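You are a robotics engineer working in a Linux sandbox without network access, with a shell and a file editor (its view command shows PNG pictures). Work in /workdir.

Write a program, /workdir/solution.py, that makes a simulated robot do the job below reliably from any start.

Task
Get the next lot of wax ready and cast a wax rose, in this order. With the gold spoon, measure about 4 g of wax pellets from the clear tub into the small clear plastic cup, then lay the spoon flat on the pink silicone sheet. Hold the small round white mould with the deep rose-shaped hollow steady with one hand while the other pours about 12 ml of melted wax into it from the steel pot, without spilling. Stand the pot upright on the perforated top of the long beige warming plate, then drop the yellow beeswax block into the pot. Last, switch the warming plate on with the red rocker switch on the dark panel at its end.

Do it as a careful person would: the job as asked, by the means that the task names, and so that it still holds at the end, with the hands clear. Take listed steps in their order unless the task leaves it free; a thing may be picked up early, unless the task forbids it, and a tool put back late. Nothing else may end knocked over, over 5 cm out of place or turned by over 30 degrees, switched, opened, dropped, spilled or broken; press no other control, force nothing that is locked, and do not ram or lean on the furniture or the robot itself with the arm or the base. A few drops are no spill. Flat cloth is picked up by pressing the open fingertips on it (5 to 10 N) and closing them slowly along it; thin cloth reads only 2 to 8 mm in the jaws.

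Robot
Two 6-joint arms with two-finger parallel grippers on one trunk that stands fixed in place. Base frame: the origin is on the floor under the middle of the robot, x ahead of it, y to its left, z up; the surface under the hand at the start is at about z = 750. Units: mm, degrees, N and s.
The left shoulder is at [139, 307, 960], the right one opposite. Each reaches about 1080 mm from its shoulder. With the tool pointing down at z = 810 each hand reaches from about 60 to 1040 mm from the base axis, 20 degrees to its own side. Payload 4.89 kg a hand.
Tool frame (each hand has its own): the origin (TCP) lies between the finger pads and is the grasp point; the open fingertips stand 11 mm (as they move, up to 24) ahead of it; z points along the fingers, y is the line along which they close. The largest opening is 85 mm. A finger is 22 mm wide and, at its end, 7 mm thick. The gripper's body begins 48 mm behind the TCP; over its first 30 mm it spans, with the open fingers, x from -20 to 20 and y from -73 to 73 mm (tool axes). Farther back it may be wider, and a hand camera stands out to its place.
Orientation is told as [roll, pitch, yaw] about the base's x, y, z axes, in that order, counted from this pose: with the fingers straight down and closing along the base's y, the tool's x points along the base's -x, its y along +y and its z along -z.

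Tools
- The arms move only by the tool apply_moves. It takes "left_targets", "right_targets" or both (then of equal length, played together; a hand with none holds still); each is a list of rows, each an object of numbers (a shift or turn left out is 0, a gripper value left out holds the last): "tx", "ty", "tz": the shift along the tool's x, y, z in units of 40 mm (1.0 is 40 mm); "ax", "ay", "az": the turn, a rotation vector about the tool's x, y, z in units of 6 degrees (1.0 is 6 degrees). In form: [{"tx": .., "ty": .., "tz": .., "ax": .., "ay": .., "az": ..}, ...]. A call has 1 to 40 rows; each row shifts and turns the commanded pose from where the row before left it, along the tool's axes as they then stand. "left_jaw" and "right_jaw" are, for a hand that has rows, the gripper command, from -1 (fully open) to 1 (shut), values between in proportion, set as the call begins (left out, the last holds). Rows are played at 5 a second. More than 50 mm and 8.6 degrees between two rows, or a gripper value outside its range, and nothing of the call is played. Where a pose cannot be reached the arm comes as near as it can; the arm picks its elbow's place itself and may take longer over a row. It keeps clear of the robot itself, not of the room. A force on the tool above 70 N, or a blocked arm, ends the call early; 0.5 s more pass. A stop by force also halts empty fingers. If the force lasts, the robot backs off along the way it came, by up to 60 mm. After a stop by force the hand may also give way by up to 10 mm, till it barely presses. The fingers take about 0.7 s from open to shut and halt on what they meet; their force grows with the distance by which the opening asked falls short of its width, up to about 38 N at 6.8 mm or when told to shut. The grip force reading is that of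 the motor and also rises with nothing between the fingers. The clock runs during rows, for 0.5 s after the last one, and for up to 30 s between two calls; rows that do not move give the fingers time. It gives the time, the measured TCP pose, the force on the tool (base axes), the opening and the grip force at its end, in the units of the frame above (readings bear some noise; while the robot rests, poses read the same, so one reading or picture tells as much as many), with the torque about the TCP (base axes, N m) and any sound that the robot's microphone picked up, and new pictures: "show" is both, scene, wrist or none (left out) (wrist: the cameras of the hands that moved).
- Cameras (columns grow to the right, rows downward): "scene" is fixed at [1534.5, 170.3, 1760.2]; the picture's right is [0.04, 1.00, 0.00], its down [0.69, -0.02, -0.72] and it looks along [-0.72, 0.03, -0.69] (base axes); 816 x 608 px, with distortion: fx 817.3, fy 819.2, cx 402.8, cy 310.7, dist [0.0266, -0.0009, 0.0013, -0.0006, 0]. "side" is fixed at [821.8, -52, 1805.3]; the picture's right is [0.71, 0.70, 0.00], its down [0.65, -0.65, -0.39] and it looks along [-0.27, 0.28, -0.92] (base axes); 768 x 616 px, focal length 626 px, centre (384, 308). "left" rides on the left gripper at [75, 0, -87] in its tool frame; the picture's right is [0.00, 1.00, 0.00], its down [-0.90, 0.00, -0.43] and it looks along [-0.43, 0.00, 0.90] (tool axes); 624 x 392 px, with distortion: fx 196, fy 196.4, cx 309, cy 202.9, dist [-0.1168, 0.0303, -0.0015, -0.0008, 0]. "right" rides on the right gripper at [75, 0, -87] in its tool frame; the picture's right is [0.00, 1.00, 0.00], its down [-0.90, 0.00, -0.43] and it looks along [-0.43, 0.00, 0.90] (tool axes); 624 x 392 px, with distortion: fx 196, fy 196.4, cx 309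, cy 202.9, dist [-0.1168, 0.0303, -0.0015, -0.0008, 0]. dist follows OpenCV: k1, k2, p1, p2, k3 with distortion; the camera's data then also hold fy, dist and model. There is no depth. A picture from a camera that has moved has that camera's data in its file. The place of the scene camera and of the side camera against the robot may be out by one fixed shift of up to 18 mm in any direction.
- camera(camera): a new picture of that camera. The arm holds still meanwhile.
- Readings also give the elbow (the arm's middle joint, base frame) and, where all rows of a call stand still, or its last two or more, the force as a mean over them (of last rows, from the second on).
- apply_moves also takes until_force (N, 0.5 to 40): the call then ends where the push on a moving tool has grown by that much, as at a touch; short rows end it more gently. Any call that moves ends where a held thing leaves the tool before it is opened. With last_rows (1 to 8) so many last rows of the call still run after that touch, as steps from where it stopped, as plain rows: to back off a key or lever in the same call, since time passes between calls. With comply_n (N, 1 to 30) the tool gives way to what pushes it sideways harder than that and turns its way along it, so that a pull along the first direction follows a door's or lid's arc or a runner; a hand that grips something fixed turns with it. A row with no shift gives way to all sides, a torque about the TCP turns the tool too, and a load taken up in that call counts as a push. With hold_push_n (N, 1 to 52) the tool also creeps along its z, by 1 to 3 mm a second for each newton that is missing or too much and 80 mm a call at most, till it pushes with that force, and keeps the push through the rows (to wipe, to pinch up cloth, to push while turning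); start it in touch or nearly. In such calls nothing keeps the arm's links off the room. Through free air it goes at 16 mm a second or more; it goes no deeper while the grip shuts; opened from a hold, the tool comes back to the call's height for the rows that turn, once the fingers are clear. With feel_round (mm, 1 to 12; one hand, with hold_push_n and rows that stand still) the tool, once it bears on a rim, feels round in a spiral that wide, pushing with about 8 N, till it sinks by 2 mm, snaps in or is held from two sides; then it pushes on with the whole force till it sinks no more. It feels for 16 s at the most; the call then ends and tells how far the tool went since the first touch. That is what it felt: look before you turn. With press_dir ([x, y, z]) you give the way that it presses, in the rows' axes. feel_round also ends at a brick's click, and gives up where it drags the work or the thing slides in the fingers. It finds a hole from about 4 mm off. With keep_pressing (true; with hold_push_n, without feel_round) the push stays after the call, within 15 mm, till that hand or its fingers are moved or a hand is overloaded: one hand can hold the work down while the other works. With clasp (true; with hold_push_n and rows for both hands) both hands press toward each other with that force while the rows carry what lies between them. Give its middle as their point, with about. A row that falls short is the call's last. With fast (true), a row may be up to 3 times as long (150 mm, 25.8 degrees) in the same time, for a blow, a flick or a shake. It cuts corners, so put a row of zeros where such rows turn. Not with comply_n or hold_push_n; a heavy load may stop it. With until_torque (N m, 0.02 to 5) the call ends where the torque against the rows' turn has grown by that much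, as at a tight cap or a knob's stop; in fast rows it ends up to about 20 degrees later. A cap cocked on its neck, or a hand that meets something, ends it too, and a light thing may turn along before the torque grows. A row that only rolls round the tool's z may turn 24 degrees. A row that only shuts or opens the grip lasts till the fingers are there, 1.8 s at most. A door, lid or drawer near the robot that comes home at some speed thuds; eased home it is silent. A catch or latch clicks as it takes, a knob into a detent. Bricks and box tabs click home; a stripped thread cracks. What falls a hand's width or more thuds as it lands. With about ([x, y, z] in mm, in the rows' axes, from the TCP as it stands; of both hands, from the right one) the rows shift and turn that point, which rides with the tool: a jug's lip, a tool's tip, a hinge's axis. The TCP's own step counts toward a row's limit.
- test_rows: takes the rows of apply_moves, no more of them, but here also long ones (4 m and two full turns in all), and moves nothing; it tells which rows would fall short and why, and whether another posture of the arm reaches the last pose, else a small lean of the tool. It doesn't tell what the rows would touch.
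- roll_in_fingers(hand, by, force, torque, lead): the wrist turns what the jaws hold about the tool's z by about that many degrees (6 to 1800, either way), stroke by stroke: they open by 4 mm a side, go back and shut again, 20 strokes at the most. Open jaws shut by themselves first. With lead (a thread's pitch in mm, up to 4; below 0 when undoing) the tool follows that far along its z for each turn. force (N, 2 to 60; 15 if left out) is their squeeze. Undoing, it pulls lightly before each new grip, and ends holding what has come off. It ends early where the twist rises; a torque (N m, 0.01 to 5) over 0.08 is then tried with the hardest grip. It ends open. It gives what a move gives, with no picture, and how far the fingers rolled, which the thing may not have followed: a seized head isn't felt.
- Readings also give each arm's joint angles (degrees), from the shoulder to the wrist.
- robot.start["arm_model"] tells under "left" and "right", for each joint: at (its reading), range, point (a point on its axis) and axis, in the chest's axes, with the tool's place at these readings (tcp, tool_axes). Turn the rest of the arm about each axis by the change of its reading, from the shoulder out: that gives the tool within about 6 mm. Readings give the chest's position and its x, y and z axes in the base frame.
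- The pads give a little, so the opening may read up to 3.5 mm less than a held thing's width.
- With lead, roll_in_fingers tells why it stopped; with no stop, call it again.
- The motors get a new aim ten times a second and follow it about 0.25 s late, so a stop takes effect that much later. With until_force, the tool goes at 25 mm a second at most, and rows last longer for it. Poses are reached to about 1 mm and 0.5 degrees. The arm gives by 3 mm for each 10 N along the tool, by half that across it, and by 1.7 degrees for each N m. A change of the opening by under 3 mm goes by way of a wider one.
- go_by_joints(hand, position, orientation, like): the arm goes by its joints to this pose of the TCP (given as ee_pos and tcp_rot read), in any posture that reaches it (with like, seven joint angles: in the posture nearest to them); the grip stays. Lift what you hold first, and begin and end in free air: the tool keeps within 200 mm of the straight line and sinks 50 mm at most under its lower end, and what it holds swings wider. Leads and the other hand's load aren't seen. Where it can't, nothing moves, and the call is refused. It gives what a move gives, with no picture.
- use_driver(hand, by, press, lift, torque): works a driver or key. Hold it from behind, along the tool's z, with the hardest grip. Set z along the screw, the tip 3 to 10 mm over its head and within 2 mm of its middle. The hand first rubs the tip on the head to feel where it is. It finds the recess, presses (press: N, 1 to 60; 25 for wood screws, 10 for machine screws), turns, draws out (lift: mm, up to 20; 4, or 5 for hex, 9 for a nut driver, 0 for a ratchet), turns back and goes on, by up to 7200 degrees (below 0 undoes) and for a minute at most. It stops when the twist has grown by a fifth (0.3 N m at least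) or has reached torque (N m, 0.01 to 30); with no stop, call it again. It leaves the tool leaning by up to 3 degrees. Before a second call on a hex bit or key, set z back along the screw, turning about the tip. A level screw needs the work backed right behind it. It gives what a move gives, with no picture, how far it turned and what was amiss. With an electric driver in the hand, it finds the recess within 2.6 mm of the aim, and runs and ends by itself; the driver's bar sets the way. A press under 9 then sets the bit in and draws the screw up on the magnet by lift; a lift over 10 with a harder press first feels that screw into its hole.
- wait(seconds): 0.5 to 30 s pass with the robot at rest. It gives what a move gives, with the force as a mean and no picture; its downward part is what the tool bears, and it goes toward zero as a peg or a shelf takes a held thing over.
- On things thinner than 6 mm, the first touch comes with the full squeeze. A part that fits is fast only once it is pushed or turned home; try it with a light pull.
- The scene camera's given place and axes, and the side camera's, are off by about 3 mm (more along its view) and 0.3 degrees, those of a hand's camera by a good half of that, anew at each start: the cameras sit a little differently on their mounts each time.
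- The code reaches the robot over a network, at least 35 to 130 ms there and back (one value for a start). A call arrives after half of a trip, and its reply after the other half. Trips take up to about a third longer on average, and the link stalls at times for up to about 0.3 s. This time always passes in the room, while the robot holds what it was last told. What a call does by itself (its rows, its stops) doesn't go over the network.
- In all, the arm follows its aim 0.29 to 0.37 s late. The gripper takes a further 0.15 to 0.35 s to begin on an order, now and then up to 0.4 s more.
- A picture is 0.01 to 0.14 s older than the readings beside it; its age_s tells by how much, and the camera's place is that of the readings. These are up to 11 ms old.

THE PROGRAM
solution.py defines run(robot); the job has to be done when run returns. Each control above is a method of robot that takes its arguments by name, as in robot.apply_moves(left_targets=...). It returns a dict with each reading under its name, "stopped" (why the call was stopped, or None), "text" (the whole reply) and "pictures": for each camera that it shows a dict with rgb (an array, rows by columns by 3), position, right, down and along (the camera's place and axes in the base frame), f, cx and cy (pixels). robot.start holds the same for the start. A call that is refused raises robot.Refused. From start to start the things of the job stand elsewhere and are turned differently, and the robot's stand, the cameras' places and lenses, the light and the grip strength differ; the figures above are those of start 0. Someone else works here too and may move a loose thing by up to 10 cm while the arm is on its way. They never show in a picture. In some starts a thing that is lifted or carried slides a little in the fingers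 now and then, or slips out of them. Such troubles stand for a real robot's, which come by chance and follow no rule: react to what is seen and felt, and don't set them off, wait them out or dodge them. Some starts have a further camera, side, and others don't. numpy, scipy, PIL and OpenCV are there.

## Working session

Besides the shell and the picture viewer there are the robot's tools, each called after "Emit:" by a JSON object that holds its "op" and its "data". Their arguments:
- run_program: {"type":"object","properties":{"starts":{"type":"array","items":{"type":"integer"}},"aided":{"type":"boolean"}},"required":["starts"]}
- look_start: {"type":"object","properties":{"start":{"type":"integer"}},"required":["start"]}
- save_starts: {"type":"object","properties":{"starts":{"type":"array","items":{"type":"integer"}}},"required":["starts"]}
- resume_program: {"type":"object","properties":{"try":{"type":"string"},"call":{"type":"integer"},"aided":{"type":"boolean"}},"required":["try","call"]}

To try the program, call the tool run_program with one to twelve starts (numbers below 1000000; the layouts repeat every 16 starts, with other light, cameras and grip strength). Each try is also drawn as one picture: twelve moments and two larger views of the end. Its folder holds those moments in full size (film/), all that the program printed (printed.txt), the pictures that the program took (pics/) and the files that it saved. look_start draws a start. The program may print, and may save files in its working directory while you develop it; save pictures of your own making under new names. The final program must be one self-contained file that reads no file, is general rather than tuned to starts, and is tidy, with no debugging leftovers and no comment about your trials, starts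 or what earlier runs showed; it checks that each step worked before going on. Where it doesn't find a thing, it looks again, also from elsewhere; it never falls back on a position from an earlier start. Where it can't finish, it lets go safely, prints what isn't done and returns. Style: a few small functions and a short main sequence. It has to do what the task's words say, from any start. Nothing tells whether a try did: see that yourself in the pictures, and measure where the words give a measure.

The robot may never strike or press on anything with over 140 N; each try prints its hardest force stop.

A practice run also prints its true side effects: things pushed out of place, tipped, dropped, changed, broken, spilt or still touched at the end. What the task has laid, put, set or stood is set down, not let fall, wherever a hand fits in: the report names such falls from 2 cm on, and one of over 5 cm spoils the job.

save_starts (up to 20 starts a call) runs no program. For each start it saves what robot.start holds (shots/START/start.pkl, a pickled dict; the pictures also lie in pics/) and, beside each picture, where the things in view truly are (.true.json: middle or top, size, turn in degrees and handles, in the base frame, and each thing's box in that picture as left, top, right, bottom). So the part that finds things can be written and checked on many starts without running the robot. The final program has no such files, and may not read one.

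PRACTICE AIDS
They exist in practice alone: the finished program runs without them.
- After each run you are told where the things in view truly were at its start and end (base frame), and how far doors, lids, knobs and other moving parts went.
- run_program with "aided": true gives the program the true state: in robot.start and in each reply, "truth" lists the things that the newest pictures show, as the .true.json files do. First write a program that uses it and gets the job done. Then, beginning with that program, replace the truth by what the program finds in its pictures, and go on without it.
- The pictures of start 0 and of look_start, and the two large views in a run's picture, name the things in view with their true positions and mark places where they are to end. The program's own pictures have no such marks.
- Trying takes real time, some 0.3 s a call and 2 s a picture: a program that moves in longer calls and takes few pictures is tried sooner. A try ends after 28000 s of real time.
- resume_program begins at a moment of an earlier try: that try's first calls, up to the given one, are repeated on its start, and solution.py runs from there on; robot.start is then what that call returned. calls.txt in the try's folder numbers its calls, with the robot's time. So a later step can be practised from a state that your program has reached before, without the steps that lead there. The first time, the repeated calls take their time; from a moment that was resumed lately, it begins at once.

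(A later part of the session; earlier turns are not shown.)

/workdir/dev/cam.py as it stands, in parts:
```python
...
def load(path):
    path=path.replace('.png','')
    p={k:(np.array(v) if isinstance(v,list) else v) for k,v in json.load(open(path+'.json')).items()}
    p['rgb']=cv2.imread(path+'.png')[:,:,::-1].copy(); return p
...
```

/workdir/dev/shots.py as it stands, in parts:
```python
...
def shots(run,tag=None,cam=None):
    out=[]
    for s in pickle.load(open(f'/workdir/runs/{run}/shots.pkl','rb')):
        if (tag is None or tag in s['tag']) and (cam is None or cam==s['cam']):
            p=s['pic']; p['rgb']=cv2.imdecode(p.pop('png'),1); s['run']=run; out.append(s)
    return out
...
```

Emit:
{"op": "run_program", "data": {"starts": [220,221,222,223,224,225,226,227], "aided": true}}

```text
start 220: the program ran to its end; ended at 661 s after 247 calls; force stops 0; side effects: none; picture: runs/025_start220/film.png
truly, at the start (base frame, mm): gold wax spoon middle [444.0, 347.0, 753.0], turned -67.0 degrees; tub of wax pellets middle [524.0, 500.0, 785.0], turned 176.0 degrees; small weighing cup middle [607.0, 274.0, 773.0], turned 130.0 degrees; pink silicone mould sheet middle [849.0, 475.0, 754.0], turned -89.0 degrees; steel melting pot middle [495.0, -47.0, 788.0], turned -20.0 degrees; white rose mould middle [474.0, -329.0, 768.0], turned -98.0 degrees; warming plate top top [776.0, 248.0, 859.0], turned -90.0 degrees; yellow beeswax block middle [356.0, 132.0, 758.0], turned 26.0 degrees; red warming plate switch middle [837.0, 412.0, 781.0], turned to -10.0 degrees (shut -10.0, open 10.0); white wax petal middle [741.0, 621.0, 771.0], turned -73.0 degrees; white petal veiner middle [741.0, 621.0, 760.0], turned -73.0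 degrees
truly, at the end (base frame, mm): gold wax spoon middle [847.0, 478.0, 761.0], turned 150.0 degrees; tub of wax pellets middle [524.0, 501.0, 785.0], turned 176.0 degrees; small weighing cup middle [607.0, 274.0, 773.0], turned 130.0 degrees; pink silicone mould sheet middle [850.0, 476.0, 754.0], turned -89.0 degrees; steel melting pot middle [763.0, 211.0, 897.0], turned -125.0 degrees; white rose mould middle [474.0, -329.0, 768.0], turned -98.0 degrees; warming plate top top [776.0, 248.0, 859.0], turned -90.0 degrees; yellow beeswax block middle [788.0, 246.0, 871.0], turned 25.0 degrees; red warming plate switch middle [837.0, 412.0, 781.0], turned to 10.0 degrees (shut -10.0, open 10.0); warming plate minus key middle [727.0, 407.0, 781.0], slid to -0.0 (shut 0.0, open 2.0); warming plate plus key middle [752.0, 408.0, 781.0], slid to -0.0 (shut 0.0, open 2.0); warming plate plug middle [774.0, -558.0, 807.0], turned -90.0 degrees; dial middle [800.0, -390.0, 798.0], turned to 0.0 degrees (shut 0.0, open 355.0); warming plate cord middle [699.0, -240.0, 757.0]; warming plate middle [788.0, 263.0, 804.0], turned -88.0 degrees; kitchen timer middle [800.0, -390.0, 767.0], turned -90.0 degrees
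truly, parts that move: red warming plate switch turns from -10 (shut) to 10 (open) degrees: -10 at the start, -10 to 10 on the way, 10 at the end; fan button slides from 0 (shut) to 2 (open) mm: -0 at the start, -0 to -0 on the way, -0 at the end; dial turns from 0 (shut) to 355 (open) degrees: 0 at the start, 0 to 0 on the way, 0 at the end; ring clamp screw turns from 0 (shut) to 360 (open) degrees: 0 at the start, 0 to 0 on the way, 0 at the end; microscope carriage slides from 0 (shut) to 85 (open) mm: 0.1 at the start, 0.1 to 0.1 on the way, 0.1 at the end; sprung tweezer leaf turns from 0 (shut) to 6 (open) degrees: -0 at the start, -0 to -0 on the way, -0 at the end; warming plate minus key slides from 0 (shut) to 2 (open) mm: -0 at the start, -0 to -0 on the way, -0 at the end; warming plate plus key slides from 0 (shut) to 2 (open) mm: -0 at the start, -0 to -0 on the way, -0 at the end
3.8 g of pellets are in the cup
cast_rose: the pot slid in the fingers
11.6 ml of wax are in the mould

start 221: the program ran to its end; ended at 560 s after 213 calls; force stops 0; side effects: none; picture: runs/025_start221/film.png
truly, at the start (base frame, mm): gold wax spoon middle [447.0, 321.0, 753.0], turned 54.0 degrees; tub of wax pellets middle [525.0, 483.0, 785.0], turned -178.0 degrees; small weighing cup middle [576.0, 141.0, 773.0], turned 76.0 degrees; pink silicone mould sheet middle [849.0, 475.0, 754.0], turned -89.0 degrees; steel melting pot middle [505.0, -79.0, 788.0], turned -19.0 degrees; white rose mould middle [514.0, -343.0, 768.0], turned -66.0 degrees; warming plate top top [776.0, 248.0, 859.0], turned -90.0 degrees; yellow beeswax block middle [459.0, 193.0, 758.0], turned 98.0 degrees; red warming plate switch middle [837.0, 412.0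, 781.0], turned to -10.0 degrees (shut -10.0, open 10.0); warming plate plus key middle [752.0, 408.0, 781.0], slid to -0.0 (shut 0.0, open 2.0); white wax petal middle [741.0, 621.0, 771.0], turned -73.0 degrees; white petal veiner middle [741.0, 621.0, 760.0], turned -73.0 degrees; orange modelling tool middle [817.0, 589.0, 760.0], turned -132.0 degrees; hot plate knob middle [785.0, 688.0, 773.0], turned to 0.0 degrees (shut 0.0, open 240.0); warming plate middle [788.0, 263.0, 804.0], turned -88.0 degrees; white wax offcut middle [863.0, 650.0, 753.0], turned -66.0 degrees
truly, at the end (base frame, mm): gold wax spoon middle [848.0, 476.0, 761.0], turned 1.0 degrees; tub of wax pellets middle [527.0, 484.0, 785.0], turned -178.0 degrees; small weighing cup middle [576.0, 141.0, 773.0], turned 76.0 degrees; pink silicone mould sheet middle [850.0, 476.0, 754.0], turned -89.0 degrees; steel melting pot middle [772.0, 206.0, 897.0], turned -110.0 degrees; white rose mould middle [516.0, -344.0, 768.0], turned -66.0 degrees; warming plate top top [776.0, 248.0, 859.0], turned -90.0 degrees; yellow beeswax block middle [788.0, 243.0, 871.0], turned 101.0 degrees; red warming plate switch middle [837.0, 412.0, 781.0], turned to 10.0 degrees (shut -10.0, open 10.0); warming plate minus key middle [727.0, 407.0, 781.0], slid to -0.0 (shut 0.0, open 2.0); warming plate plus key middle [752.0, 408.0, 781.0], slid to -0.0 (shut 0.0, open 2.0); warming plate plug middle [774.0, -558.0, 807.0], turned -90.0 degrees; dial middle [800.0, -390.0, 798.0], turned to 0.0 degrees (shut 0.0, open 355.0); warming plate cord middle [699.0, -240.0, 757.0]; warming plate middle [788.0, 263.0, 804.0], turned -88.0 degrees; kitchen timer middle [800.0, -390.0, 767.0], turned -90.0 degrees
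truly, parts that move: red warming plate switch turns from -10 (shut) to 10 (open) degrees: -10 at the start, -10 to 10 on the way, 10 at the end; warming plate plus key slides from 0 (shut) to 2 (open) mm: -0 at the start, -0 to -0 on the way, -0 at the end; hot plate knob turns from 0 (shut) to 240 (open) degrees: 0 at the start, 0 to 0 on the way, 0 at the end; dial turns from 0 (shut) to 355 (open) degrees: 0 at the start, 0 to 0 on the way, 0 at the end; ring clamp screw turns from 0 (shut) to 360 (open) degrees: 0 at the start, 0 to 0 on the way, 0 at the end; microscope carriage slides from 0 (shut) to 85 (open) mm: 0.1 at the start, 0.1 to 0.1 on the way, 0.1 at the end; sprung tweezer leaf turns from 0 (shut) to 6 (open) degrees: -0 at the start, -0 to -0 on the way, -0 at the end; warming plate minus key slides from 0 (shut) to 2 (open) mm: -0 at the start, -0 to -0 on the way, -0 at the end
3.8 g of pellets are in the cup
11.3 ml of wax are in the mould

start 222: the program ran to its end; ended at 588 s after 229 calls; force stops 0; side effects: none; picture: runs/025_start222/film.png
truly, at the start (base frame, mm): gold wax spoon middle [447.0, 224.0, 753.0], turned 164.0 degrees; tub of wax pellets middle [473.0, 437.0, 785.0], turned -160.0 degrees; small weighing cup middle [652.0, 90.0, 773.0], turned -159.0 degrees; pink silicone mould sheet middle [900.0, 475.0, 754.0], turned -89.0 degrees; steel melting pot middle [479.0, -221.0, 788.0], turned -80.0 degrees; white rose mould middle [673.0, -76.0, 768.0], turned 9.0 degrees; warming plate top top [827.0, 247.0, 859.0], turned -90.0 degrees; yellow beeswax block middle [451.0, 90.0, 758.0], turned 68.0 degrees; red warming plate switch middle [887.0, 412.0, 781.0], turned to -10.0 degrees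 (shut -10.0, open 10.0)
truly, at the end (base frame, mm): gold wax spoon middle [901.0, 476.0, 761.0], turned 151.0 degrees; tub of wax pellets middle [472.0, 439.0, 785.0], turned -157.0 degrees; small weighing cup middle [652.0, 90.0, 773.0], turned -159.0 degrees; pink silicone mould sheet middle [900.0, 475.0, 754.0], turned -89.0 degrees; steel melting pot middle [801.0, 214.0, 897.0], turned -113.0 degrees; white rose mould middle [673.0, -76.0, 768.0], turned 9.0 degrees; warming plate top top [827.0, 247.0, 859.0], turned -90.0 degrees; yellow beeswax block middle [818.0, 252.0, 871.0], turned 67.0 degrees; red warming plate switch middle [887.0, 412.0, 781.0], turned to 10.0 degrees (shut -10.0, open 10.0); warming plate minus key middle [777.0, 407.0, 781.0], slid to -0.0 (shut 0.0, open 2.0); warming plate plus key middle [802.0, 408.0, 781.0], slid to -0.0 (shut 0.0, open 2.0)
truly, parts that move: red warming plate switch turns from -10 (shut) to 10 (open) degrees: -10 at the start, -10 to 10 on the way, 10 at the end; dial turns from 0 (shut) to 355 (open) degrees: 0 at the start, 0 to 0 on the way, 0 at the end; warming plate minus key slides from 0 (shut) to 2 (open) mm: -0 at the start, -0 to -0 on the way, -0 at the end; warming plate plus key slides from 0 (shut) to 2 (open) mm: -0 at the start, -0 to -0 on the way, -0 at the end; ring clamp screw turns from 0 (shut) to 360 (open) degrees: 0 at the start, 0 to 0 on the way, 0 at the end; microscope carriage slides from 0 (shut) to 85 (open) mm: 0.1 at the start, 0.1 to 0.1 on the way, 0.1 at the end; fan button slides from 0 (shut) to 2 (open) mm: -0 at the start, -0 to -0 on the way, -0 at the end; fan rotor turns from 0 (shut) to 360 (open) degrees: 0 at the start, 0 to 0 on the way, 0 at the end
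4.2 g of pellets are in the cup
11.6 ml of wax are in the mould

start 223: the program ran to its end; ended at 600 s after 233 calls; force stops 0; side effects: none; picture: runs/025_start223/film.png
truly, at the start (base frame, mm): gold wax spoon middle [575.0, 418.0, 753.0], turned -15.0 degrees; tub of wax pellets middle [564.0, 263.0, 785.0], turned 32.0 degrees; small weighing cup middle [565.0, 129.0, 773.0], turned 153.0 degrees; pink silicone mould sheet middle [850.0, 475.0, 754.0], turned -89.0 degrees; steel melting pot middle [450.0, -79.0, 788.0], turned -36.0 degrees; white rose mould middle [521.0, -325.0, 768.0], turned 20.0 degrees; warming plate top top [777.0, 247.0, 859.0], turned -90.0 degrees; yellow beeswax block middle [349.0, 138.0, 758.0], turned 41.0 degrees; red warming plate switch middle [837.0, 412.0, 781.0], turned to -10.0 degrees (shut -10.0, open 10.0); warming plate cord middle [699.0, -240.0, 757.0]; fan button middle [804.0, 41.0, 779.0], slid to -0.0 (shut 0.0, open 2.0); white wax petal middle [741.0, 621.0, 771.0], turned -73.0 degrees; white petal veiner middle [741.0, 621.0, 760.0], turned -73.0 degrees; warming plate middle [788.0, 263.0, 804.0], turned -88.0 degrees; blue hand fan middle [825.0, 47.0, 768.0], turned -74.0 degrees; orange modelling tool middle [817.0, 588.0, 760.0], turned -132.0 degrees
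truly, at the end (base frame, mm): gold wax spoon middle [849.0, 476.0, 761.0], turned 1.0 degrees; tub of wax pellets middle [560.0, 267.0, 785.0], turned 32.0 degrees; small weighing cup middle [565.0, 129.0, 773.0], turned 153.0 degrees; pink silicone mould sheet middle [850.0, 475.0, 754.0], turned -89.0 degrees; steel melting pot middle [768.0, 209.0, 897.0], turned -104.0 degrees; white rose mould middle [520.0, -325.0, 768.0], turned 19.0 degrees; warming plate top top [777.0, 247.0, 859.0], turned -90.0 degrees; yellow beeswax block middle [779.0, 250.0, 871.0], turned 47.0 degrees; red warming plate switch middle [837.0, 412.0, 781.0], turned to 10.0 degrees (shut -10.0, open 10.0); warming plate minus key middle [727.0, 407.0, 781.0], slid to -0.0 (shut 0.0, open 2.0); warming plate plus key middle [752.0, 408.0, 781.0], slid to -0.0 (shut 0.0, open 2.0); warming plate plug middle [773.0, -558.0, 807.0], turned -90.0 degrees; dial middle [800.0, -390.0, 798.0], turned to 0.0 degrees (shut 0.0, open 355.0); warming plate cord middle [699.0, -240.0, 757.0]; warming plate middle [788.0, 263.0, 804.0], turned -88.0 degrees; kitchen timer middle [800.0, -390.0, 767.0], turned -90.0 degrees
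truly, parts that move: red warming plate switch turns from -10 (shut) to 10 (open) degrees: -10 at the start, -10 to 10 on the way, 10 at the end; fan button slides from 0 (shut) to 2 (open) mm: -0 at the start, -0 to -0 on the way, -0 at the end; hot plate knob turns from 0 (shut) to 240 (open) degrees: 0 at the start, 0 to 0 on the way, 0 at the end; dial turns from 0 (shut) to 355 (open) degrees: 0 at the start, 0 to 0 on the way, 0 at the end; ring clamp screw turns from 0 (shut) to 360 (open) degrees: 0 at the start, 0 to 0 on the way, 0 at the end; microscope carriage slides from 0 (shut) to 85 (open) mm: 0.1 at the start, 0.1 to 0.1 on the way, 0.1 at the end; sprung tweezer leaf turns from 0 (shut) to 6 (open) degrees: -0 at the start, -0 to -0 on the way, -0 at the end; fan rotor turns from 0 (shut) to 360 (open) degrees: 0 at the start, 0 to 0 on the way, 0 at the end
4.1 g of pellets are in the cup
12.0 ml of wax are in the mould

start 224: the program ran to its end; ended at 760 s after 301 calls; force stops 0; side effects: gold spoon doesn't lie flat; picture: runs/025_start224/film.png
truly, at the start (base frame, mm): gold wax spoon middle [354.0, 311.0, 753.0], turned 86.0 degrees; tub of wax pellets middle [455.0, 546.0, 785.0], turned 37.0 degrees; small weighing cup middle [530.0, 136.0, 773.0], turned -88.0 degrees; pink silicone mould sheet middle [850.0, 475.0, 754.0], turned -89.0 degrees; steel melting pot middle [500.0, -90.0, 788.0], turned -90.0 degrees; white rose mould middle [623.0, -62.0, 768.0], turned 1.0 degrees; warming plate top top [777.0, 247.0, 859.0], turned -90.0 degrees; yellow beeswax block middle [490.0, 302.0, 758.0], turned 68.0 degrees; red warming plate switch middle [837.0, 412.0, 781.0], turned to -10.0 degrees (shut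 -10.0, open 10.0)
truly, at the end (base frame, mm): gold wax spoon middle [849.0, 473.0, 761.0], turned 2.0 degrees; tub of wax pellets middle [455.0, 551.0, 785.0], turned 32.0 degrees; small weighing cup middle [530.0, 136.0, 773.0], turned -88.0 degrees; pink silicone mould sheet middle [850.0, 475.0, 754.0], turned -89.0 degrees; steel melting pot middle [500.0, -90.0, 788.0], turned -90.0 degrees; white rose mould middle [623.0, -62.0, 768.0], turned 1.0 degrees; warming plate top top [777.0, 247.0, 859.0], turned -90.0 degrees; yellow beeswax block middle [490.0, 302.0, 758.0], turned 68.0 degrees; red warming plate switch middle [837.0, 412.0, 781.0], turned to -10.0 degrees (shut -10.0, open 10.0); warming plate plug middle [773.0, -558.0, 807.0], turned -90.0 degrees; dial middle [800.0, -390.0, 798.0], turned to 0.0 degrees (shut 0.0, open 355.0); warming plate cord middle [699.0, -240.0, 757.0]; warming plate middle [788.0, 263.0, 804.0], turned -88.0 degrees; kitchen timer middle [800.0, -390.0, 767.0], turned -90.0 degrees
truly, parts that move: red warming plate switch turns from -10 (shut) to 10 (open) degrees: -10 at the start, -10 to -10 on the way, -10 at the end; fan button slides from 0 (shut) to 2 (open) mm: -0 at the start, -0 to -0 on the way, -0 at the end; dial turns from 0 (shut) to 355 (open) degrees: 0 at the start, 0 to 0 on the way, 0 at the end; ring clamp screw turns from 0 (shut) to 360 (open) degrees: 0 at the start, 0 to 0 on the way, 0 at the end; microscope carriage slides from 0 (shut) to 85 (open) mm: 0.1 at the start, 0.1 to 0.1 on the way, 0.1 at the end; sprung tweezer leaf turns from 0 (shut) to 6 (open) degrees: -0 at the start, -0 to -0 on the way, -0 at the end; hot plate knob turns from 0 (shut) to 240 (open) degrees: 0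 at the start, 0 to 0 on the way, 0 at the end; warming plate minus key slides from 0 (shut) to 2 (open) mm: -0 at the start, -0 to -0 on the way, -0 at the end
3.7 g of pellets are in the cup
lay_spoon: the spoon slipped out of the left hand
lay_spoon: the spoon was not found
lay_spoon: the spoon was not found
lay_spoon: the spoon was not found
lay_spoon: the spoon was not found
Not done: lay the spoon on the sheet; pour 12 ml of wax into the mould; stand the pot on the plate; drop the block into the pot; switch the plate on

start 225: the program ran to its end; ended at 558 s after 206 calls; force stops 0; side effects: none; picture: runs/025_start225/film.png
truly, at the start (base frame, mm): gold wax spoon middle [407.0, 460.0, 753.0], turned 149.0 degrees; tub of wax pellets middle [585.0, 543.0, 785.0], turned 124.0 degrees; small weighing cup middle [380.0, 225.0, 773.0], turned 115.0 degrees; pink silicone mould sheet middle [850.0, 475.0, 754.0], turned -89.0 degrees; steel melting pot middle [470.0, -83.0, 788.0], turned -90.0 degrees; white rose mould middle [627.0, -298.0, 768.0], turned -108.0 degrees; warming plate top top [777.0, 247.0, 859.0], turned -90.0 degrees; yellow beeswax block middle [489.0, 193.0, 758.0], turned 85.0 degrees; red warming plate switch middle [837.0, 412.0, 781.0], turned to -10.0 degrees (shut -10.0, open 10.0); fan button middle [804.0, 41.0, 779.0], slid to -0.0 (shut 0.0, open 2.0); blue hand fan middle [825.0, 47.0, 768.0], turned -74.0 degrees; warming plate cord middle [699.0, -240.0, 757.0]; fan rotor middle [873.0, 61.0, 768.0], turned to 0.0 degrees (shut 0.0, open 360.0)
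truly, at the end (base frame, mm): gold wax spoon middle [849.0, 475.0, 761.0], turned 0.0 degrees; tub of wax pellets middle [585.0, 547.0, 785.0], turned 126.0 degrees; small weighing cup middle [380.0, 225.0, 773.0], turned 115.0 degrees; pink silicone mould sheet middle [850.0, 475.0, 754.0], turned -89.0 degrees; steel melting pot middle [751.0, 210.0, 897.0], turned -121.0 degrees; white rose mould middle [629.0, -300.0, 768.0], turned -107.0 degrees; warming plate top top [777.0, 247.0, 859.0], turned -90.0 degrees; yellow beeswax block middle [770.0, 245.0, 871.0], turned 93.0 degrees; red warming plate switch middle [837.0, 412.0, 781.0], turned to 10.0 degrees (shut -10.0, open 10.0); warming plate minus key middle [727.0, 407.0, 781.0], slid to -0.0 (shut 0.0, open 2.0); warming plate plus key middle [752.0, 408.0, 781.0], slid to -0.0 (shut 0.0, open 2.0); warming plate plug middle [773.0, -558.0, 807.0], turned -90.0 degrees; dial middle [800.0, -390.0, 798.0], turned to 0.0 degrees (shut 0.0, open 355.0); warming plate cord middle [699.0, -240.0, 757.0]; warming plate middle [788.0, 263.0, 804.0], turned -88.0 degrees; kitchen timer middle [800.0, -390.0, 767.0], turned -90.0 degrees
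truly, parts that move: red warming plate switch turns from -10 (shut) to 10 (open) degrees: -10 at the start, -10 to 10 on the way, 10 at the end; fan button slides from 0 (shut) to 2 (open) mm: -0 at the start, -0 to -0 on the way, -0 at the end; fan rotor turns from 0 (shut) to 360 (open) degrees: 0 at the start, 0 to 0 on the way, 0 at the end; dial turns from 0 (shut) to 355 (open) degrees: 0 at the start, 0 to 0 on the way, 0 at the end; ring clamp screw turns from 0 (shut) to 360 (open) degrees: 0 at the start, 0 to 0 on the way, 0 at the end; microscope carriage slides from 0 (shut) to 85 (open) mm: 0.1 at the start, 0.1 to 0.1 on the way, 0.1 at the end; sprung tweezer leaf turns from 0 (shut) to 6 (open) degrees: -0 at the start, -0 to -0 on the way, -0 at the end; hot plate knob turns from 0 (shut) to 240 (open) degrees: 0 at the start, 0 to 0 on the way, 0 at the end
4.2 g of pellets are in the cup
11.3 ml of wax are in the mould

start 226: the program ran to its end; ended at 807 s after 315 calls; force stops 0; side effects: none; picture: runs/025_start226/film.png
truly, at the start (base frame, mm): gold wax spoon middle [467.0, 523.0, 753.0], turned 16.0 degrees; tub of wax pellets middle [468.0, 388.0, 785.0], turned -161.0 degrees; small weighing cup middle [353.0, 162.0, 773.0], turned 35.0 degrees; pink silicone mould sheet middle [800.0, 475.0, 754.0], turned -89.0 degrees; steel melting pot middle [379.0, -126.0, 788.0], turned 98.0 degrees; white rose mould middle [579.0, -167.0, 768.0], turned -179.0 degrees; warming plate top top [727.0, 247.0, 859.0], turned -90.0 degrees; yellow beeswax block middle [308.0, 317.0, 758.0], turned 10.0 degrees; red warming plate switch middle [787.0, 412.0, 781.0], turned to -10.0 degrees (shut -10.0, open 10.0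); fan button middle [754.0, 41.0, 779.0], slid to -0.0 (shut 0.0, open 2.0); warming plate minus key middle [677.0, 407.0, 781.0], slid to -0.0 (shut 0.0, open 2.0); warming plate plus key middle [702.0, 408.0, 781.0], slid to -0.0 (shut 0.0, open 2.0); blue hand fan middle [775.0, 47.0, 768.0], turned -74.0 degrees; warming plate cord middle [649.0, -240.0, 757.0]; white wax petal middle [691.0, 621.0, 771.0], turned -73.0 degrees; fan rotor middle [823.0, 61.0, 768.0], turned to 0.0 degrees (shut 0.0, open 360.0)
truly, at the end (base frame, mm): gold wax spoon middle [799.0, 475.0, 761.0], turned 0.0 degrees; tub of wax pellets middle [469.0, 388.0, 785.0], turned -161.0 degrees; small weighing cup middle [353.0, 162.0, 773.0], turned 35.0 degrees; pink silicone mould sheet middle [800.0, 475.0, 754.0], turned -89.0 degrees; steel melting pot middle [554.0, -24.0, 788.0], turned 100.0 degrees; white rose mould middle [579.0, -167.0, 768.0], turned -179.0 degrees; warming plate top top [727.0, 247.0, 859.0], turned -90.0 degrees; yellow beeswax block middle [308.0, 317.0, 758.0], turned 10.0 degrees; red warming plate switch middle [787.0, 412.0, 781.0], turned to -10.0 degrees (shut -10.0, open 10.0); warming plate minus key middle [677.0, 407.0, 781.0], slid to -0.0 (shut 0.0, open 2.0); warming plate plus key middle [702.0, 408.0, 781.0], slid to -0.0 (shut 0.0, open 2.0); warming plate plug middle [723.0, -558.0, 807.0], turned -90.0 degrees; dial middle [750.0, -390.0, 798.0], turned to 0.0 degrees (shut 0.0, open 355.0); warming plate cord middle [649.0, -240.0, 757.0]; warming plate middle [738.0, 263.0, 804.0], turned -88.0 degrees; kitchen timer middle [750.0, -390.0, 767.0], turned -90.0 degrees
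truly, parts that move: red warming plate switch turns from -10 (shut) to 10 (open) degrees: -10 at the start, -10 to -10 on the way, -10 at the end; fan button slides from 0 (shut) to 2 (open) mm: -0 at the start, -0 to -0 on the way, -0 at the end; warming plate minus key slides from 0 (shut) to 2 (open) mm: -0 at the start, -0 to -0 on the way, -0 at the end; warming plate plus key slides from 0 (shut) to 2 (open) mm: -0 at the start, -0 to -0 on the way, -0 at the end; fan rotor turns from 0 (shut) to 360 (open) degrees: 0 at the start, 0 to 0 on the way, 0 at the end; dial turns from 0 (shut) to 355 (open) degrees: 0 at the start, 0 to 0 on the way, 0 at the end; ring clamp screw turns from 0 (shut) to 360 (open) degrees: 0 at the start, 0 to 0 on the way, 0 at the end; microscope carriage slides from 0 (shut) to 85 (open) mm: 0.1 at the start, 0.1 to 0.1 on the way, 0.1 at the end
4.3 g of pellets are in the cup
cast_rose: the mould was not found
cast_rose: the mould was not found
cast_rose: the mould was not found
cast_rose: the mould was not found
cast_rose: the right hand did not get there (out of reach)
withdraw: the left hand did not get there (out of reach)
Not done: pour 12 ml of wax into the mould; stand the pot on the plate; drop the block into the pot; switch the plate on

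start 227: the program ran to its end; ended at 580 s after 205 calls; force stops 0; side effects: none; picture: runs/025_start227/film.png
truly, at the start (base frame, mm): gold wax spoon middle [386.0, 268.0, 753.0], turned 47.0 degrees; tub of wax pellets middle [433.0, 557.0, 785.0], turned -58.0 degrees; small weighing cup middle [585.0, 162.0, 773.0], turned 107.0 degrees; pink silicone mould sheet middle [850.0, 525.0, 754.0], turned -89.0 degrees; steel melting pot middle [553.0, -52.0, 788.0], turned -96.0 degrees; white rose mould middle [450.0, -280.0, 768.0], turned -144.0 degrees; warming plate top top [777.0, 297.0, 859.0], turned -90.0 degrees; yellow beeswax block middle [379.0, 80.0, 758.0], turned -103.0 degrees; warming plate middle [788.0, 313.0, 804.0], turned -88.0 degrees; warming plate cord middle [699.0, -190.0, 757.0]; white wax petal middle [741.0, 671.0, 771.0], turned -73.0 degrees; fan button middle [804.0, 91.0, 779.0], slid to -0.0 (shut 0.0, open 2.0); white petal veiner middle [741.0, 671.0, 760.0], turned -73.0 degrees; orange modelling tool middle [817.0, 638.0, 760.0], turned -132.0 degrees; blue hand fan middle [825.0, 97.0, 768.0], turned -74.0 degrees
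truly, at the end (base frame, mm): gold wax spoon middle [848.0, 526.0, 761.0], turned 1.0 degrees; tub of wax pellets middle [433.0, 557.0, 785.0], turned -59.0 degrees; small weighing cup middle [585.0, 162.0, 773.0], turned 107.0 degrees; pink silicone mould sheet middle [850.0, 525.0, 754.0], turned -89.0 degrees; steel melting pot middle [745.0, 277.0, 897.0], turned -150.0 degrees; white rose mould middle [449.0, -280.0, 768.0], turned -143.0 degrees; warming plate top top [777.0, 297.0, 859.0], turned -90.0 degrees; yellow beeswax block middle [781.0, 294.0, 871.0], turned -105.0 degrees; red warming plate switch middle [837.0, 462.0, 781.0], turned to 10.0 degrees (shut -10.0, open 10.0); warming plate minus key middle [727.0, 457.0, 781.0], slid to -0.0 (shut 0.0, open 2.0); warming plate plug middle [773.0, -508.0, 807.0], turned -90.0 degrees; warming plate plus key middle [752.0, 458.0, 781.0], slid to -0.0 (shut 0.0, open 2.0); warming plate middle [788.0, 313.0, 804.0], turned -88.0 degrees; dial middle [800.0, -340.0, 798.0], turned to 0.0 degrees (shut 0.0, open 355.0)
truly, parts that move: fan button slides from 0 (shut) to 2 (open) mm: -0 at the start, -0 to -0 on the way, -0 at the end; dial turns from 0 (shut) to 355 (open) degrees: 0 at the start, 0 to 0 on the way, 0 at the end; ring clamp screw turns from 0 (shut) to 360 (open) degrees: 0 at the start, 0 to 0 on the way, 0 at the end; microscope carriage slides from 0 (shut) to 85 (open) mm: 0.1 at the start, 0.1 to 0.1 on the way, 0.1 at the end; sprung tweezer leaf turns from 0 (shut) to 6 (open) degrees: -0 at the start, -0 to -0 on the way, -0 at the end; fan rotor turns from 0 (shut) to 360 (open) degrees: 0 at the start, 0 to 0 on the way, 0 at the end; red warming plate switch turns from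 -10 (shut) to 10 (open) degrees: -10 at the start, -10 to 10 on the way, 10 at the end; warming plate minus key slides from 0 (shut) to 2 (open) mm: -0 at the start, -0 to -0 on the way, -0 at the end
4.3 g of pellets are in the cup
11.6 ml of wax are in the mould
```

```bash
cd /workdir; grep -n "lay_spoon\|>> " runs/025_start224/log.txt | sed -n '/CORRUPT sheet/,$p' | head -32 | cut -c1-270; echo; sed -n '/CORRUPT mould/,$p' runs/025_start226/log.txt | head -40 | cut -c1-230
```

```text
167:>> CORRUPT sheet [-1.0, 68.03, 0.0]
168:114 327.7 attempt/works/lay_spoon/approach/approach/travel l 38 [889.4, 542.6, 883.9] [0.0, 2.6, 0.9] F [-0.1, -0.6, 0.3] w 4.2 31.9 
169:115 328.6 attempt/works/lay_spoon/approach/approach/locate/search/look l 1 [889.4, 542.6, 884.1] [0.0, 2.5, 0.9] F [-0.4, 0.3, -0.8] w 4.2 32.1 
170:>> find_close sheet [846.4, 467.4, 758.0] 8 moved 74.0 err [-3.6, -7.6]
171:116 331.6 attempt/works/lay_spoon/approach/approach/travel l 10 [889.1, 473.0, 884.2] [0.1, 2.4, 7.3] F [0.2, -0.2, 0.6] w 4.2 32.0 
172:117 332.5 attempt/works/lay_spoon/approach/approach/locate/search/look l 1 [889.1, 473.1, 884.2] [0.1, 2.4, 7.3] F [-0.6, 0.2, 0.5] w 4.2 32.3 
173:>> find_close sheet [848.27, 474.33, 758.0] 1 moved 7.0 err [-1.73, -0.67]
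174:118 333.7 attempt/works/lay_spoon/spoonful/look l 1 [889.1, 473.1, 884.1] [0.1, 2.4, 7.3] F [0.1, -0.1, -0.3] w 4.2 32.2 
175:>> spoonful 1.16 bowl [-0.16, -0.16, -3.7] total 3.69
176:119 335.6 attempt/works/lay_spoon l 6 [891.7, 475.6, 814.8] [0.1, 2.4, 1.0] F [-0.1, 0.1, -0.5] w 4.2 32.3 
177:120 337.3 attempt/works/lay_spoon/set_down l 5 [891.2, 475.6, 793.6] [0.1, 2.4, 1.0] F [-0.2, 0.8, -0.4] w 4.2 32.8 
178:121 339.6 attempt/works/lay_spoon/set_down l 22 [892.6, 476.1, 786.9] [0.1, 2.4, 1.0] F [-0.1, 0.0, 4.9] w 0.0 25.5 ["stopped in row 9 (left hand): the force on the tool changed by as much as was asked; the commanded pose now lies on the row's line, as far along as 
179:>> FAILED the spoon slipped out of the left hand
182:124 346.7 attempt/works/lay_spoon/take_spoon/pick_up/approach/approach/travel l 4 [891.4, 475.1, 865.4] [-0.1, -0.3, 0.6] F [-0.1, 0.4, 0.5] w 22.0 0.0 
183:125 347.6 attempt/works/lay_spoon/take_spoon/pick_up/approach/approach/locate/search/look l 1 [891.4, 475.1, 865.3] [-0.1, -0.3, 0.6] F [-0.5, 0.7, 0.6] w 22.0 0.0 
184:>> find_close spoon NONE
185:126 350.2 attempt/works/lay_spoon/take_spoon/pick_up/approach/approach/locate/search/travel l 7 [862.8, 474.7, 1008.2] [-0.2, -0.1, 0.1] F [-0.2, -0.3, 0.3] w 22.0 0.1 
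186:127 351.1 attempt/works/lay_spoon/take_spoon/pick_up/approach/approach/locate/search/look l 1 [862.8, 474.8, 1008.5] [-0.2, -0.1, 0.0] F [-0.9, 0.6, -0.4] w 22.0 0.0 
187:>> find_close spoon NONE
188:128 353.5 attempt/works/lay_spoon/take_spoon/pick_up/approach/approach/locate/search/travel l 6 [864.1, 585.9, 1008.7] [-0.2, -0.1, 0.1] F [0.0, 0.5, -0.9] w 22.0 0.1 
189:129 354.4 attempt/works/lay_spoon/take_spoon/pick_up/approach/approach/locate/search/look l 1 [864.2, 585.7, 1008.9] [-0.2, -0.1, 0.1] F [1.1, -0.7, -0.5] w 22.0 0.0 
190:>> find_close spoon NONE
191:130 360.0 attempt/works/lay_spoon/take_spoon/pick_up/approach/approach/locate/search/travel l 22 [879.0, 546.3, 1009.1] [-0.1, 0.2, 104.9] F [-0.2, 0.3, 1.0] w 22.0 0.1 
192:131 360.9 attempt/works/lay_spoon/take_spoon/pick_up/approach/approach/locate/search/look l 1 [878.9, 546.4, 1009.3] [-0.2, 0.2, 104.9] F [-0.4, -0.1, 0.1] w 22.0 0.0 
193:>> find_close spoon NONE
194:132 363.5 attempt/works/lay_spoon/take_spoon/pick_up/approach/approach/locate/search/travel l 7 [768.2, 436.3, 1008.0] [-0.2, 0.2, 104.9] F [-1.1, -1.3, -0.7] w 22.0 0.0 
195:133 364.4 attempt/works/lay_spoon/take_spoon/pick_up/approach/approach/locate/search/look l 1 [768.3, 436.5, 1007.9] [-0.2, 0.2, 104.9] F [0.2, -0.8, 0.7] w 22.0 0.1 
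196:>> find_close spoon NONE
197:134 367.1 attempt/works/lay_spoon/take_spoon/pick_up/approach/approach/locate/search/travel l 7 [660.1, 547.7, 1008.9] [-0.2, 0.3, 104.9] F [0.0, 1.0, 0.6] w 22.0 0.0 
198:135 368.0 attempt/works/lay_spoon/take_spoon/pick_up/approach/approach/locate/search/look l 1 [660.2, 547.6, 1008.7] [-0.2, 0.2, 104.9] F [-0.9, 0.1, 0.3] w 22.0 0.0 
199:>> find_close spoon NONE
200:136 370.9 attempt/works/lay_spoon/take_spoon/pick_up/approach/approach/locate/search/travel l 8 [540.4, 413.4, 1008.1] [-0.2, 0.2, 104.9] F [0.2, 0.1, 0.5] w 22.0 0.0 

>> CORRUPT mould [9.31, -85.87, 0.0]
106 284.3 attempt/works/cast_rose/hold_mould/hold_mould/travel l 40 [549.2, -199.6, 837.3] [0.1, 18.8, -46.1] F [-0.5, 0.1, -1.9] w 34.7 9.8 
107 293.1 attempt/works/cast_rose/hold_mould/hold_mould/travel l 40 [540.7, -107.9, 831.9] [0.2, 19.0, 170.4] F [0.1, -0.6, -1.8] w 34.7 9.6 
108 297.0 attempt/works/cast_rose/hold_mould/hold_mould/travel r 16 [594.1, -315.0, 852.4] [-0.1, 62.1, -85.1] F [-0.9, 0.5, -0.2] w 85.2 0.1 
109 297.9 attempt/works/cast_rose/hold_mould/hold_mould/locate/search/look r 1 [594.1, -315.1, 852.4] [-0.1, 62.0, -85.0] F [0.1, -0.6, 0.5] w 85.2 0.2 
>> find_close mould NONE
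110 301.7 attempt/works/cast_rose/hold_mould/hold_mould/locate/search/travel r 14 [590.6, -327.3, 1010.4] [-0.1, 0.0, -90.0] F [0.0, -0.3, 0.5] w 85.2 0.1 
111 302.7 attempt/works/cast_rose/hold_mould/hold_mould/locate/search/look r 1 [590.6, -327.2, 1010.3] [-0.1, 0.0, -90.0] F [0.7, -1.3, -1.1] w 85.2 0.1 
>> find_close mould NONE
112 304.8 attempt/works/cast_rose/hold_mould/hold_mould/locate/search/travel r 6 [590.5, -217.7, 1012.3] [-0.1, 0.0, -90.0] F [-0.4, -0.4, -0.3] w 85.2 0.1 
113 305.8 attempt/works/cast_rose/hold_mould/hold_mould/locate/search/look r 1 [590.6, -217.9, 1012.4] [-0.1, 0.0, -90.0] F [0.0, 0.1, -0.9] w 85.2 0.2 
>> find_close mould NONE
114 308.1 attempt/works/cast_rose/hold_mould/hold_mould/locate/search/travel r 7 [697.9, -328.9, 1009.9] [-0.1, 0.1, -90.0] F [0.2, -0.6, 0.3] w 85.2 0.1 
115 309.0 attempt/works/cast_rose/hold_mould/hold_mould/locate/search/look r 1 [697.8, -328.7, 1009.9] [-0.1, 0.0, -90.0] F [0.5, 0.1, -0.3] w 85.2 0.0 
>> find_close mould NONE
116 311.4 attempt/works/cast_rose/hold_mould/hold_mould/locate/search/travel r 7 [589.5, -437.0, 1009.3] [-0.1, 0.1, -90.0] F [-1.1, -0.8, 0.4] w 85.2 0.0 
117 312.3 attempt/works/cast_rose/hold_mould/hold_mould/locate/search/look r 1 [589.7, -436.8, 1009.3] [-0.1, 0.0, -90.0] F [-0.6, 0.1, -0.3] w 85.2 0.1 
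>> find_close mould NONE
118 314.6 attempt/works/cast_rose/hold_mould/hold_mould/locate/search/travel r 7 [477.9, -327.0, 1009.5] [0.1, -0.1, -90.0] F [0.0, 0.4, 0.3] w 85.2 0.1 
119 315.6 attempt/works/cast_rose/hold_mould/hold_mould/locate/search/look r 1 [478.0, -327.1, 1009.4] [0.0, 0.0, -90.0] F [0.0, 0.1, 0.2] w 85.2 0.1 
>> find_close mould NONE
120 317.9 attempt/works/cast_rose/hold_mould/hold_mould/locate/search/travel r 7 [559.1, -434.9, 1009.3] [0.0, 0.0, -90.0] F [-1.0, 0.0, 0.4] w 85.2 0.0 
121 318.9 attempt/works/cast_rose/hold_mould/hold_mould/locate/search/look r 1 [558.9, -434.7, 1009.3] [0.0, 0.0, -90.0] F [0.1, 0.1, 0.2] w 85.2 0.0 
>> find_close mould NONE
122 321.2 attempt/works/cast_rose/hold_mould/hold_mould/locate/search/travel r 7 [399.7, -435.7, 1009.7] [0.1, 0.0, -90.0] F [-0.6, 0.5, -0.6] w 85.2 0.1 
123 322.1 attempt/works/cast_rose/hold_mould/hold_mould/locate/search/look r 1 [399.9, -435.6, 1009.8] [0.0, 0.0, -90.0] F [0.9, 0.6, -0.6] w 85.2 0.1 
>> find_close mould NONE
124 325.7 attempt/works/cast_rose/hold_mould/hold_mould/locate/search/travel r 13 [759.8, -433.4, 1010.6] [0.0, 0.0, -90.0] F [-0.6, -0.8, -0.6] w 85.2 0.0 
125 326.7 attempt/works/cast_rose/hold_mould/hold_mould/locate/search/look r 1 [759.8, -433.5, 1010.6] [0.0, 0.0, -90.0] F [-0.6, 0.1, 0.0] w 85.2 0.0 
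>> find_close mould NONE
126 329.6 attempt/works/cast_rose/hold_mould/hold_mould/locate/search/travel r 10 [558.8, -273.9, 1010.6] [0.1, -0.1, -90.0] F [0.3, 0.2, 0.9] w 85.2 0.1 
127 330.5 attempt/works/cast_rose/hold_mould/hold_mould/locate/search/look r 1 [559.0, -274.1, 1010.7] [0.0, 0.0, -90.0] F [-0.3, -0.8, -0.4] w 85.2 0.0 
>> find_close mould NONE
128 332.8 attempt/works/cast_rose/hold_mould/hold_mould/locate/search/travel r 7 [399.8, -276.9, 1008.9] [0.1, 0.0, -90.1] F [0.6, 0.2, 0.6] w 85.2 0.0 
129 333.8 attempt/works/cast_rose/hold_mould/hold_mould/locate/search/look r 1 [399.9, -276.8, 1008.9] [0.0, 0.0, -90.0] F [0.8, -0.1, 0.9] w 85.2 0.0 
>> find_close mould NONE
130 337.3 attempt/works/cast_rose/hold_mould/hold_mould/locate/search/travel r 13 [759.9, -276.1, 1008.1] [0.0, 0.0, -90.0] F [0.2, -0.2, 0.3] w 85.2 0.1 
131 338.3 attempt/works/cast_rose/hold_mould/hold_mould/locate/search/look r 1 [759.8, -276.3, 1008.2] [0.0, 0.0, -90.0] F [0.2, -0.7, -0.1] w 85.2 0.1 
>> find_close mould NONE
132 342.0 attempt/works/cast_rose/hold_mould/hold_mould/locate/search/travel r 14 [624.5, -56.1, 1010.3] [0.0, -0.1, -29.7] F [0.6, 0.5, 0.3] w 85.2 0.1 
```

```bash
cd /workdir; grep -h "lay_spoon/set_down l" runs/02[045]*/log.txt | grep -i "asked" | cut -c1-135 | awk '{print $6,$7,$8,$9,$10,$11,$15,$17}' | head -30; echo; grep "pick_up l\|>> spoonful" runs/025_start224/log.txt | cut -c1-150 | head -40; grep -B3 -A3 "FAILED.*did not get" runs/025_start226/log.txt | cut -c1-420
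python - <<'E'
from dev.D import *
S=shots('runs/025_start224') if 0 else pickle.load(open('runs/025_start224/shots.pkl','rb'))
sel=[s for s in S if s['n'] in (118,125,127,129)]
ims=[cv2.imdecode(s['pic']['png'],1)[:,:,::-1] for s in sel]
cv2.imwrite('/tmp/v.png',np.vstack([np.hstack(ims[:2]),np.hstack(ims[2:])]))
print([s['truth'].get('gold wax spoon') for s in sel][1])
E
```

```text
[806.1, 488.2, 783.9] [-0.2, 14.9, 165.1] -0.3] 4.6
[893.3, 527.3, 783.0] [-0.3, 6.0, 0.9] 0.9] 4.2
[891.1, 476.0, 784.6] [0.2, 3.3, 1.9] 0.0] 4.4
[891.9, 477.1, 783.2] [0.1, 0.8, 1.4] 0.5] 4.4
[850.3, 476.7, 784.0] [-0.3, 14.3, 0.4] 0.9] 4.6
[891.6, 477.7, 782.7] [-0.1, -2.1, 1.9] 0.8] 4.5
[889.8, 528.2, 782.9] [-0.1, -0.3, 2.2] 1.2] 4.3
[852.8, 485.3, 783.7] [0.1, 10.5, 167.1] 1.2] 4.4
[840.8, 478.0, 783.2] [-0.2, -4.6, 1.4] -0.2] 4.7
[890.5, 477.3, 782.1] [0.1, 0.4, 1.2] 0.9] 4.3
[888.2, 478.1, 783.1] [0.2, 0.9, 1.6] 0.3] 4.3
[894.6, 476.8, 784.3] [0.3, 5.1, 0.3] 0.3] 4.3
[895.0, 477.6, 783.4] [-0.2, 8.8, 0.4] 0.3] 4.6
[809.0, 499.8, 784.2] [0.0, 17.1, 150.4] 1.5] 4.1
[890.7, 476.7, 782.5] [-0.2, -0.1, 1.1] 0.3] 4.4
[859.4, 498.5, 783.6] [-0.2, 1.8, 151.0] -0.7] 4.3
[892.6, 476.7, 783.1] [0.1, 7.2, 1.0] 0.8] 4.4
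[892.6, 476.1, 786.9] [0.1, 2.4, 1.0] 4.9] 0.0
[890.3, 475.2, 782.5] [0.1, -2.2, -0.2] 1.1] 4.1
[843.0, 475.0, 783.4] [0.2, 0.3, -0.1] 0.8] 4.1
[891.4, 526.5, 783.6] [-0.1, 1.0, 1.5] 1.1] 4.5

18 61.6 attempt/works/measure_pellets/take_spoon/pick_up l 5 [356.4, 354.8, 798.8] [0.3, -0.1, 86.3] F [-0.1, 0.1, 0.0] w 21.5 0.0 
19 62.7 attempt/works/measure_pellets/take_spoon/pick_up l 2 [356.4, 354.7, 780.8] [0.3, -0.1, 86.4] F [-0.5, -0.2, -0.1] w 21.5 0.1 
20 64.6 attempt/works/measure_pellets/take_spoon/pick_up l 8 [356.8, 354.9, 774.1] [0.2, -0.1, 86.3] F [-0.1, -0.1, -0.6] w 21.5 0.1 ["stopped in row 
21 66.9 attempt/works/measure_pellets/take_spoon/pick_up l 6 [356.8, 355.0, 774.6] [0.0, 0.3, 86.4] F [0.9, 0.1, 1.6] w 4.2 32.3 
22 69.2 attempt/works/measure_pellets/take_spoon/pick_up l 8 [356.8, 354.9, 843.5] [0.0, 0.3, 86.3] F [0.6, 0.6, 0.2] w 4.2 32.0 
>> spoonful 0.0 bowl [0.26, -0.94, -5.08] total 0.0
>> spoonful 0.0 bowl [0.86, -0.29, -4.39] total 0.0
>> spoonful 29.67 bowl [0.65, -0.52, -4.54] total 0.0
>> spoonful 29.65 bowl [1.11, 0.44, -4.69] total 0.0
>> spoonful 0.0 bowl [0.62, 0.45, -4.38] total 1.19
>> spoonful 0.0 bowl [0.66, -0.54, -4.57] total 1.19
>> spoonful 24.62 bowl [0.34, -0.85, -4.12] total 1.19
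>> spoonful 24.71 bowl [0.43, 0.32, -5.17] total 1.19
>> spoonful 0.0 bowl [0.57, 0.46, -5.21] total 2.17
>> spoonful 0.0 bowl [0.64, -0.49, -5.26] total 2.17
>> spoonful 13.14 bowl [0.14, -0.89, -4.87] total 2.17
>> spoonful 13.18 bowl [0.75, 0.58, -5.48] total 2.17
>> spoonful 1.42 bowl [0.49, 0.42, -5.6] total 2.7
>> spoonful 1.87 bowl [0.35, -0.52, -5.66] total 2.64
>> spoonful 10.67 bowl [-0.4, -0.63, -4.87] total 2.64
>> spoonful 9.89 bowl [0.72, 0.23, -5.98] total 2.64
>> spoonful 1.38 bowl [0.55, 0.26, -5.61] total 3.04
>> spoonful 1.7 bowl [-0.18, -0.58, -6.34] total 2.99
>> spoonful 10.33 bowl [-0.25, -0.49, -5.38] total 2.99
>> spoonful 10.23 bowl [0.16, 0.63, -6.26] total 2.99
>> spoonful 7.22 bowl [0.1, 0.16, -6.26] total 3.39
>> spoonful 7.18 bowl [-0.14, -0.44, -6.68] total 3.11
>> spoonful 16.09 bowl [-0.3, -0.24, -4.32] total 3.11
>> spoonful 15.83 bowl [-0.36, 0.04, -5.23] total 3.11
>> spoonful 1.32 bowl [-0.34, 0.02, -4.5] total 3.74
>> spoonful 1.34 bowl [-0.36, -0.01, -4.49] total 3.69
>> spoonful 1.16 bowl [-0.16, -0.16, -3.7] total 3.69
304 763.4 attempt/works/cast_rose/hold_mould/hold_mould/locate/search/look r 1 [334.4, 19.4, 1008.5] [0.3, 0.0, 150.1] F [0.0, -0.9, 0.1] w 85.2 0.0 
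>> find_close mould NONE
305 766.4 attempt/works/cast_rose/hold_mould/hold_mould/locate/search/travel r 17 [416.7, 19.0, 1139.3] [0.2, -0.1, 150.1] F [0.1, 0.4, -0.3] w 85.2 0.0 
>> FAILED the right hand did not get there (out of reach)
306 767.4 attempt/works/withdraw l 4 [540.0, -108.0, 832.8] [0.0, 17.4, 170.6] F [-0.3, -0.7, -1.9] w 34.7 9.2 
>> FAILED the left hand did not get there (out of reach)
307 768.9 attempt/works/ease_off l 3 [543.6, -71.4, 832.4] [-0.1, 17.3, 160.7] F [0.5, 0.3, -1.7] w 34.7 10.0 
308 774.9 clear_hands/works/park/travel r 26 [484.5, -420.3, 1080.5] [0.0, -0.2, -0.3] F [0.2, -0.3, 0.2] w 85.2 0.1 
309 785.8 clear_hands/works/put_aside/travel l 40 [648.2, -112.9, 832.7] [-0.2, 17.4, -30.0] F [-0.4, 0.7, -2.2] w 34.7 9.6 
{'name': 'gold wax spoon', 'centre': [849.0, 473.0, 761.0], 'size': [150.0, 21.0, 10.0], 'yaw': 2.0, 'tilt': 27, 'foot_top_z': [749.0, 773.0]}
```

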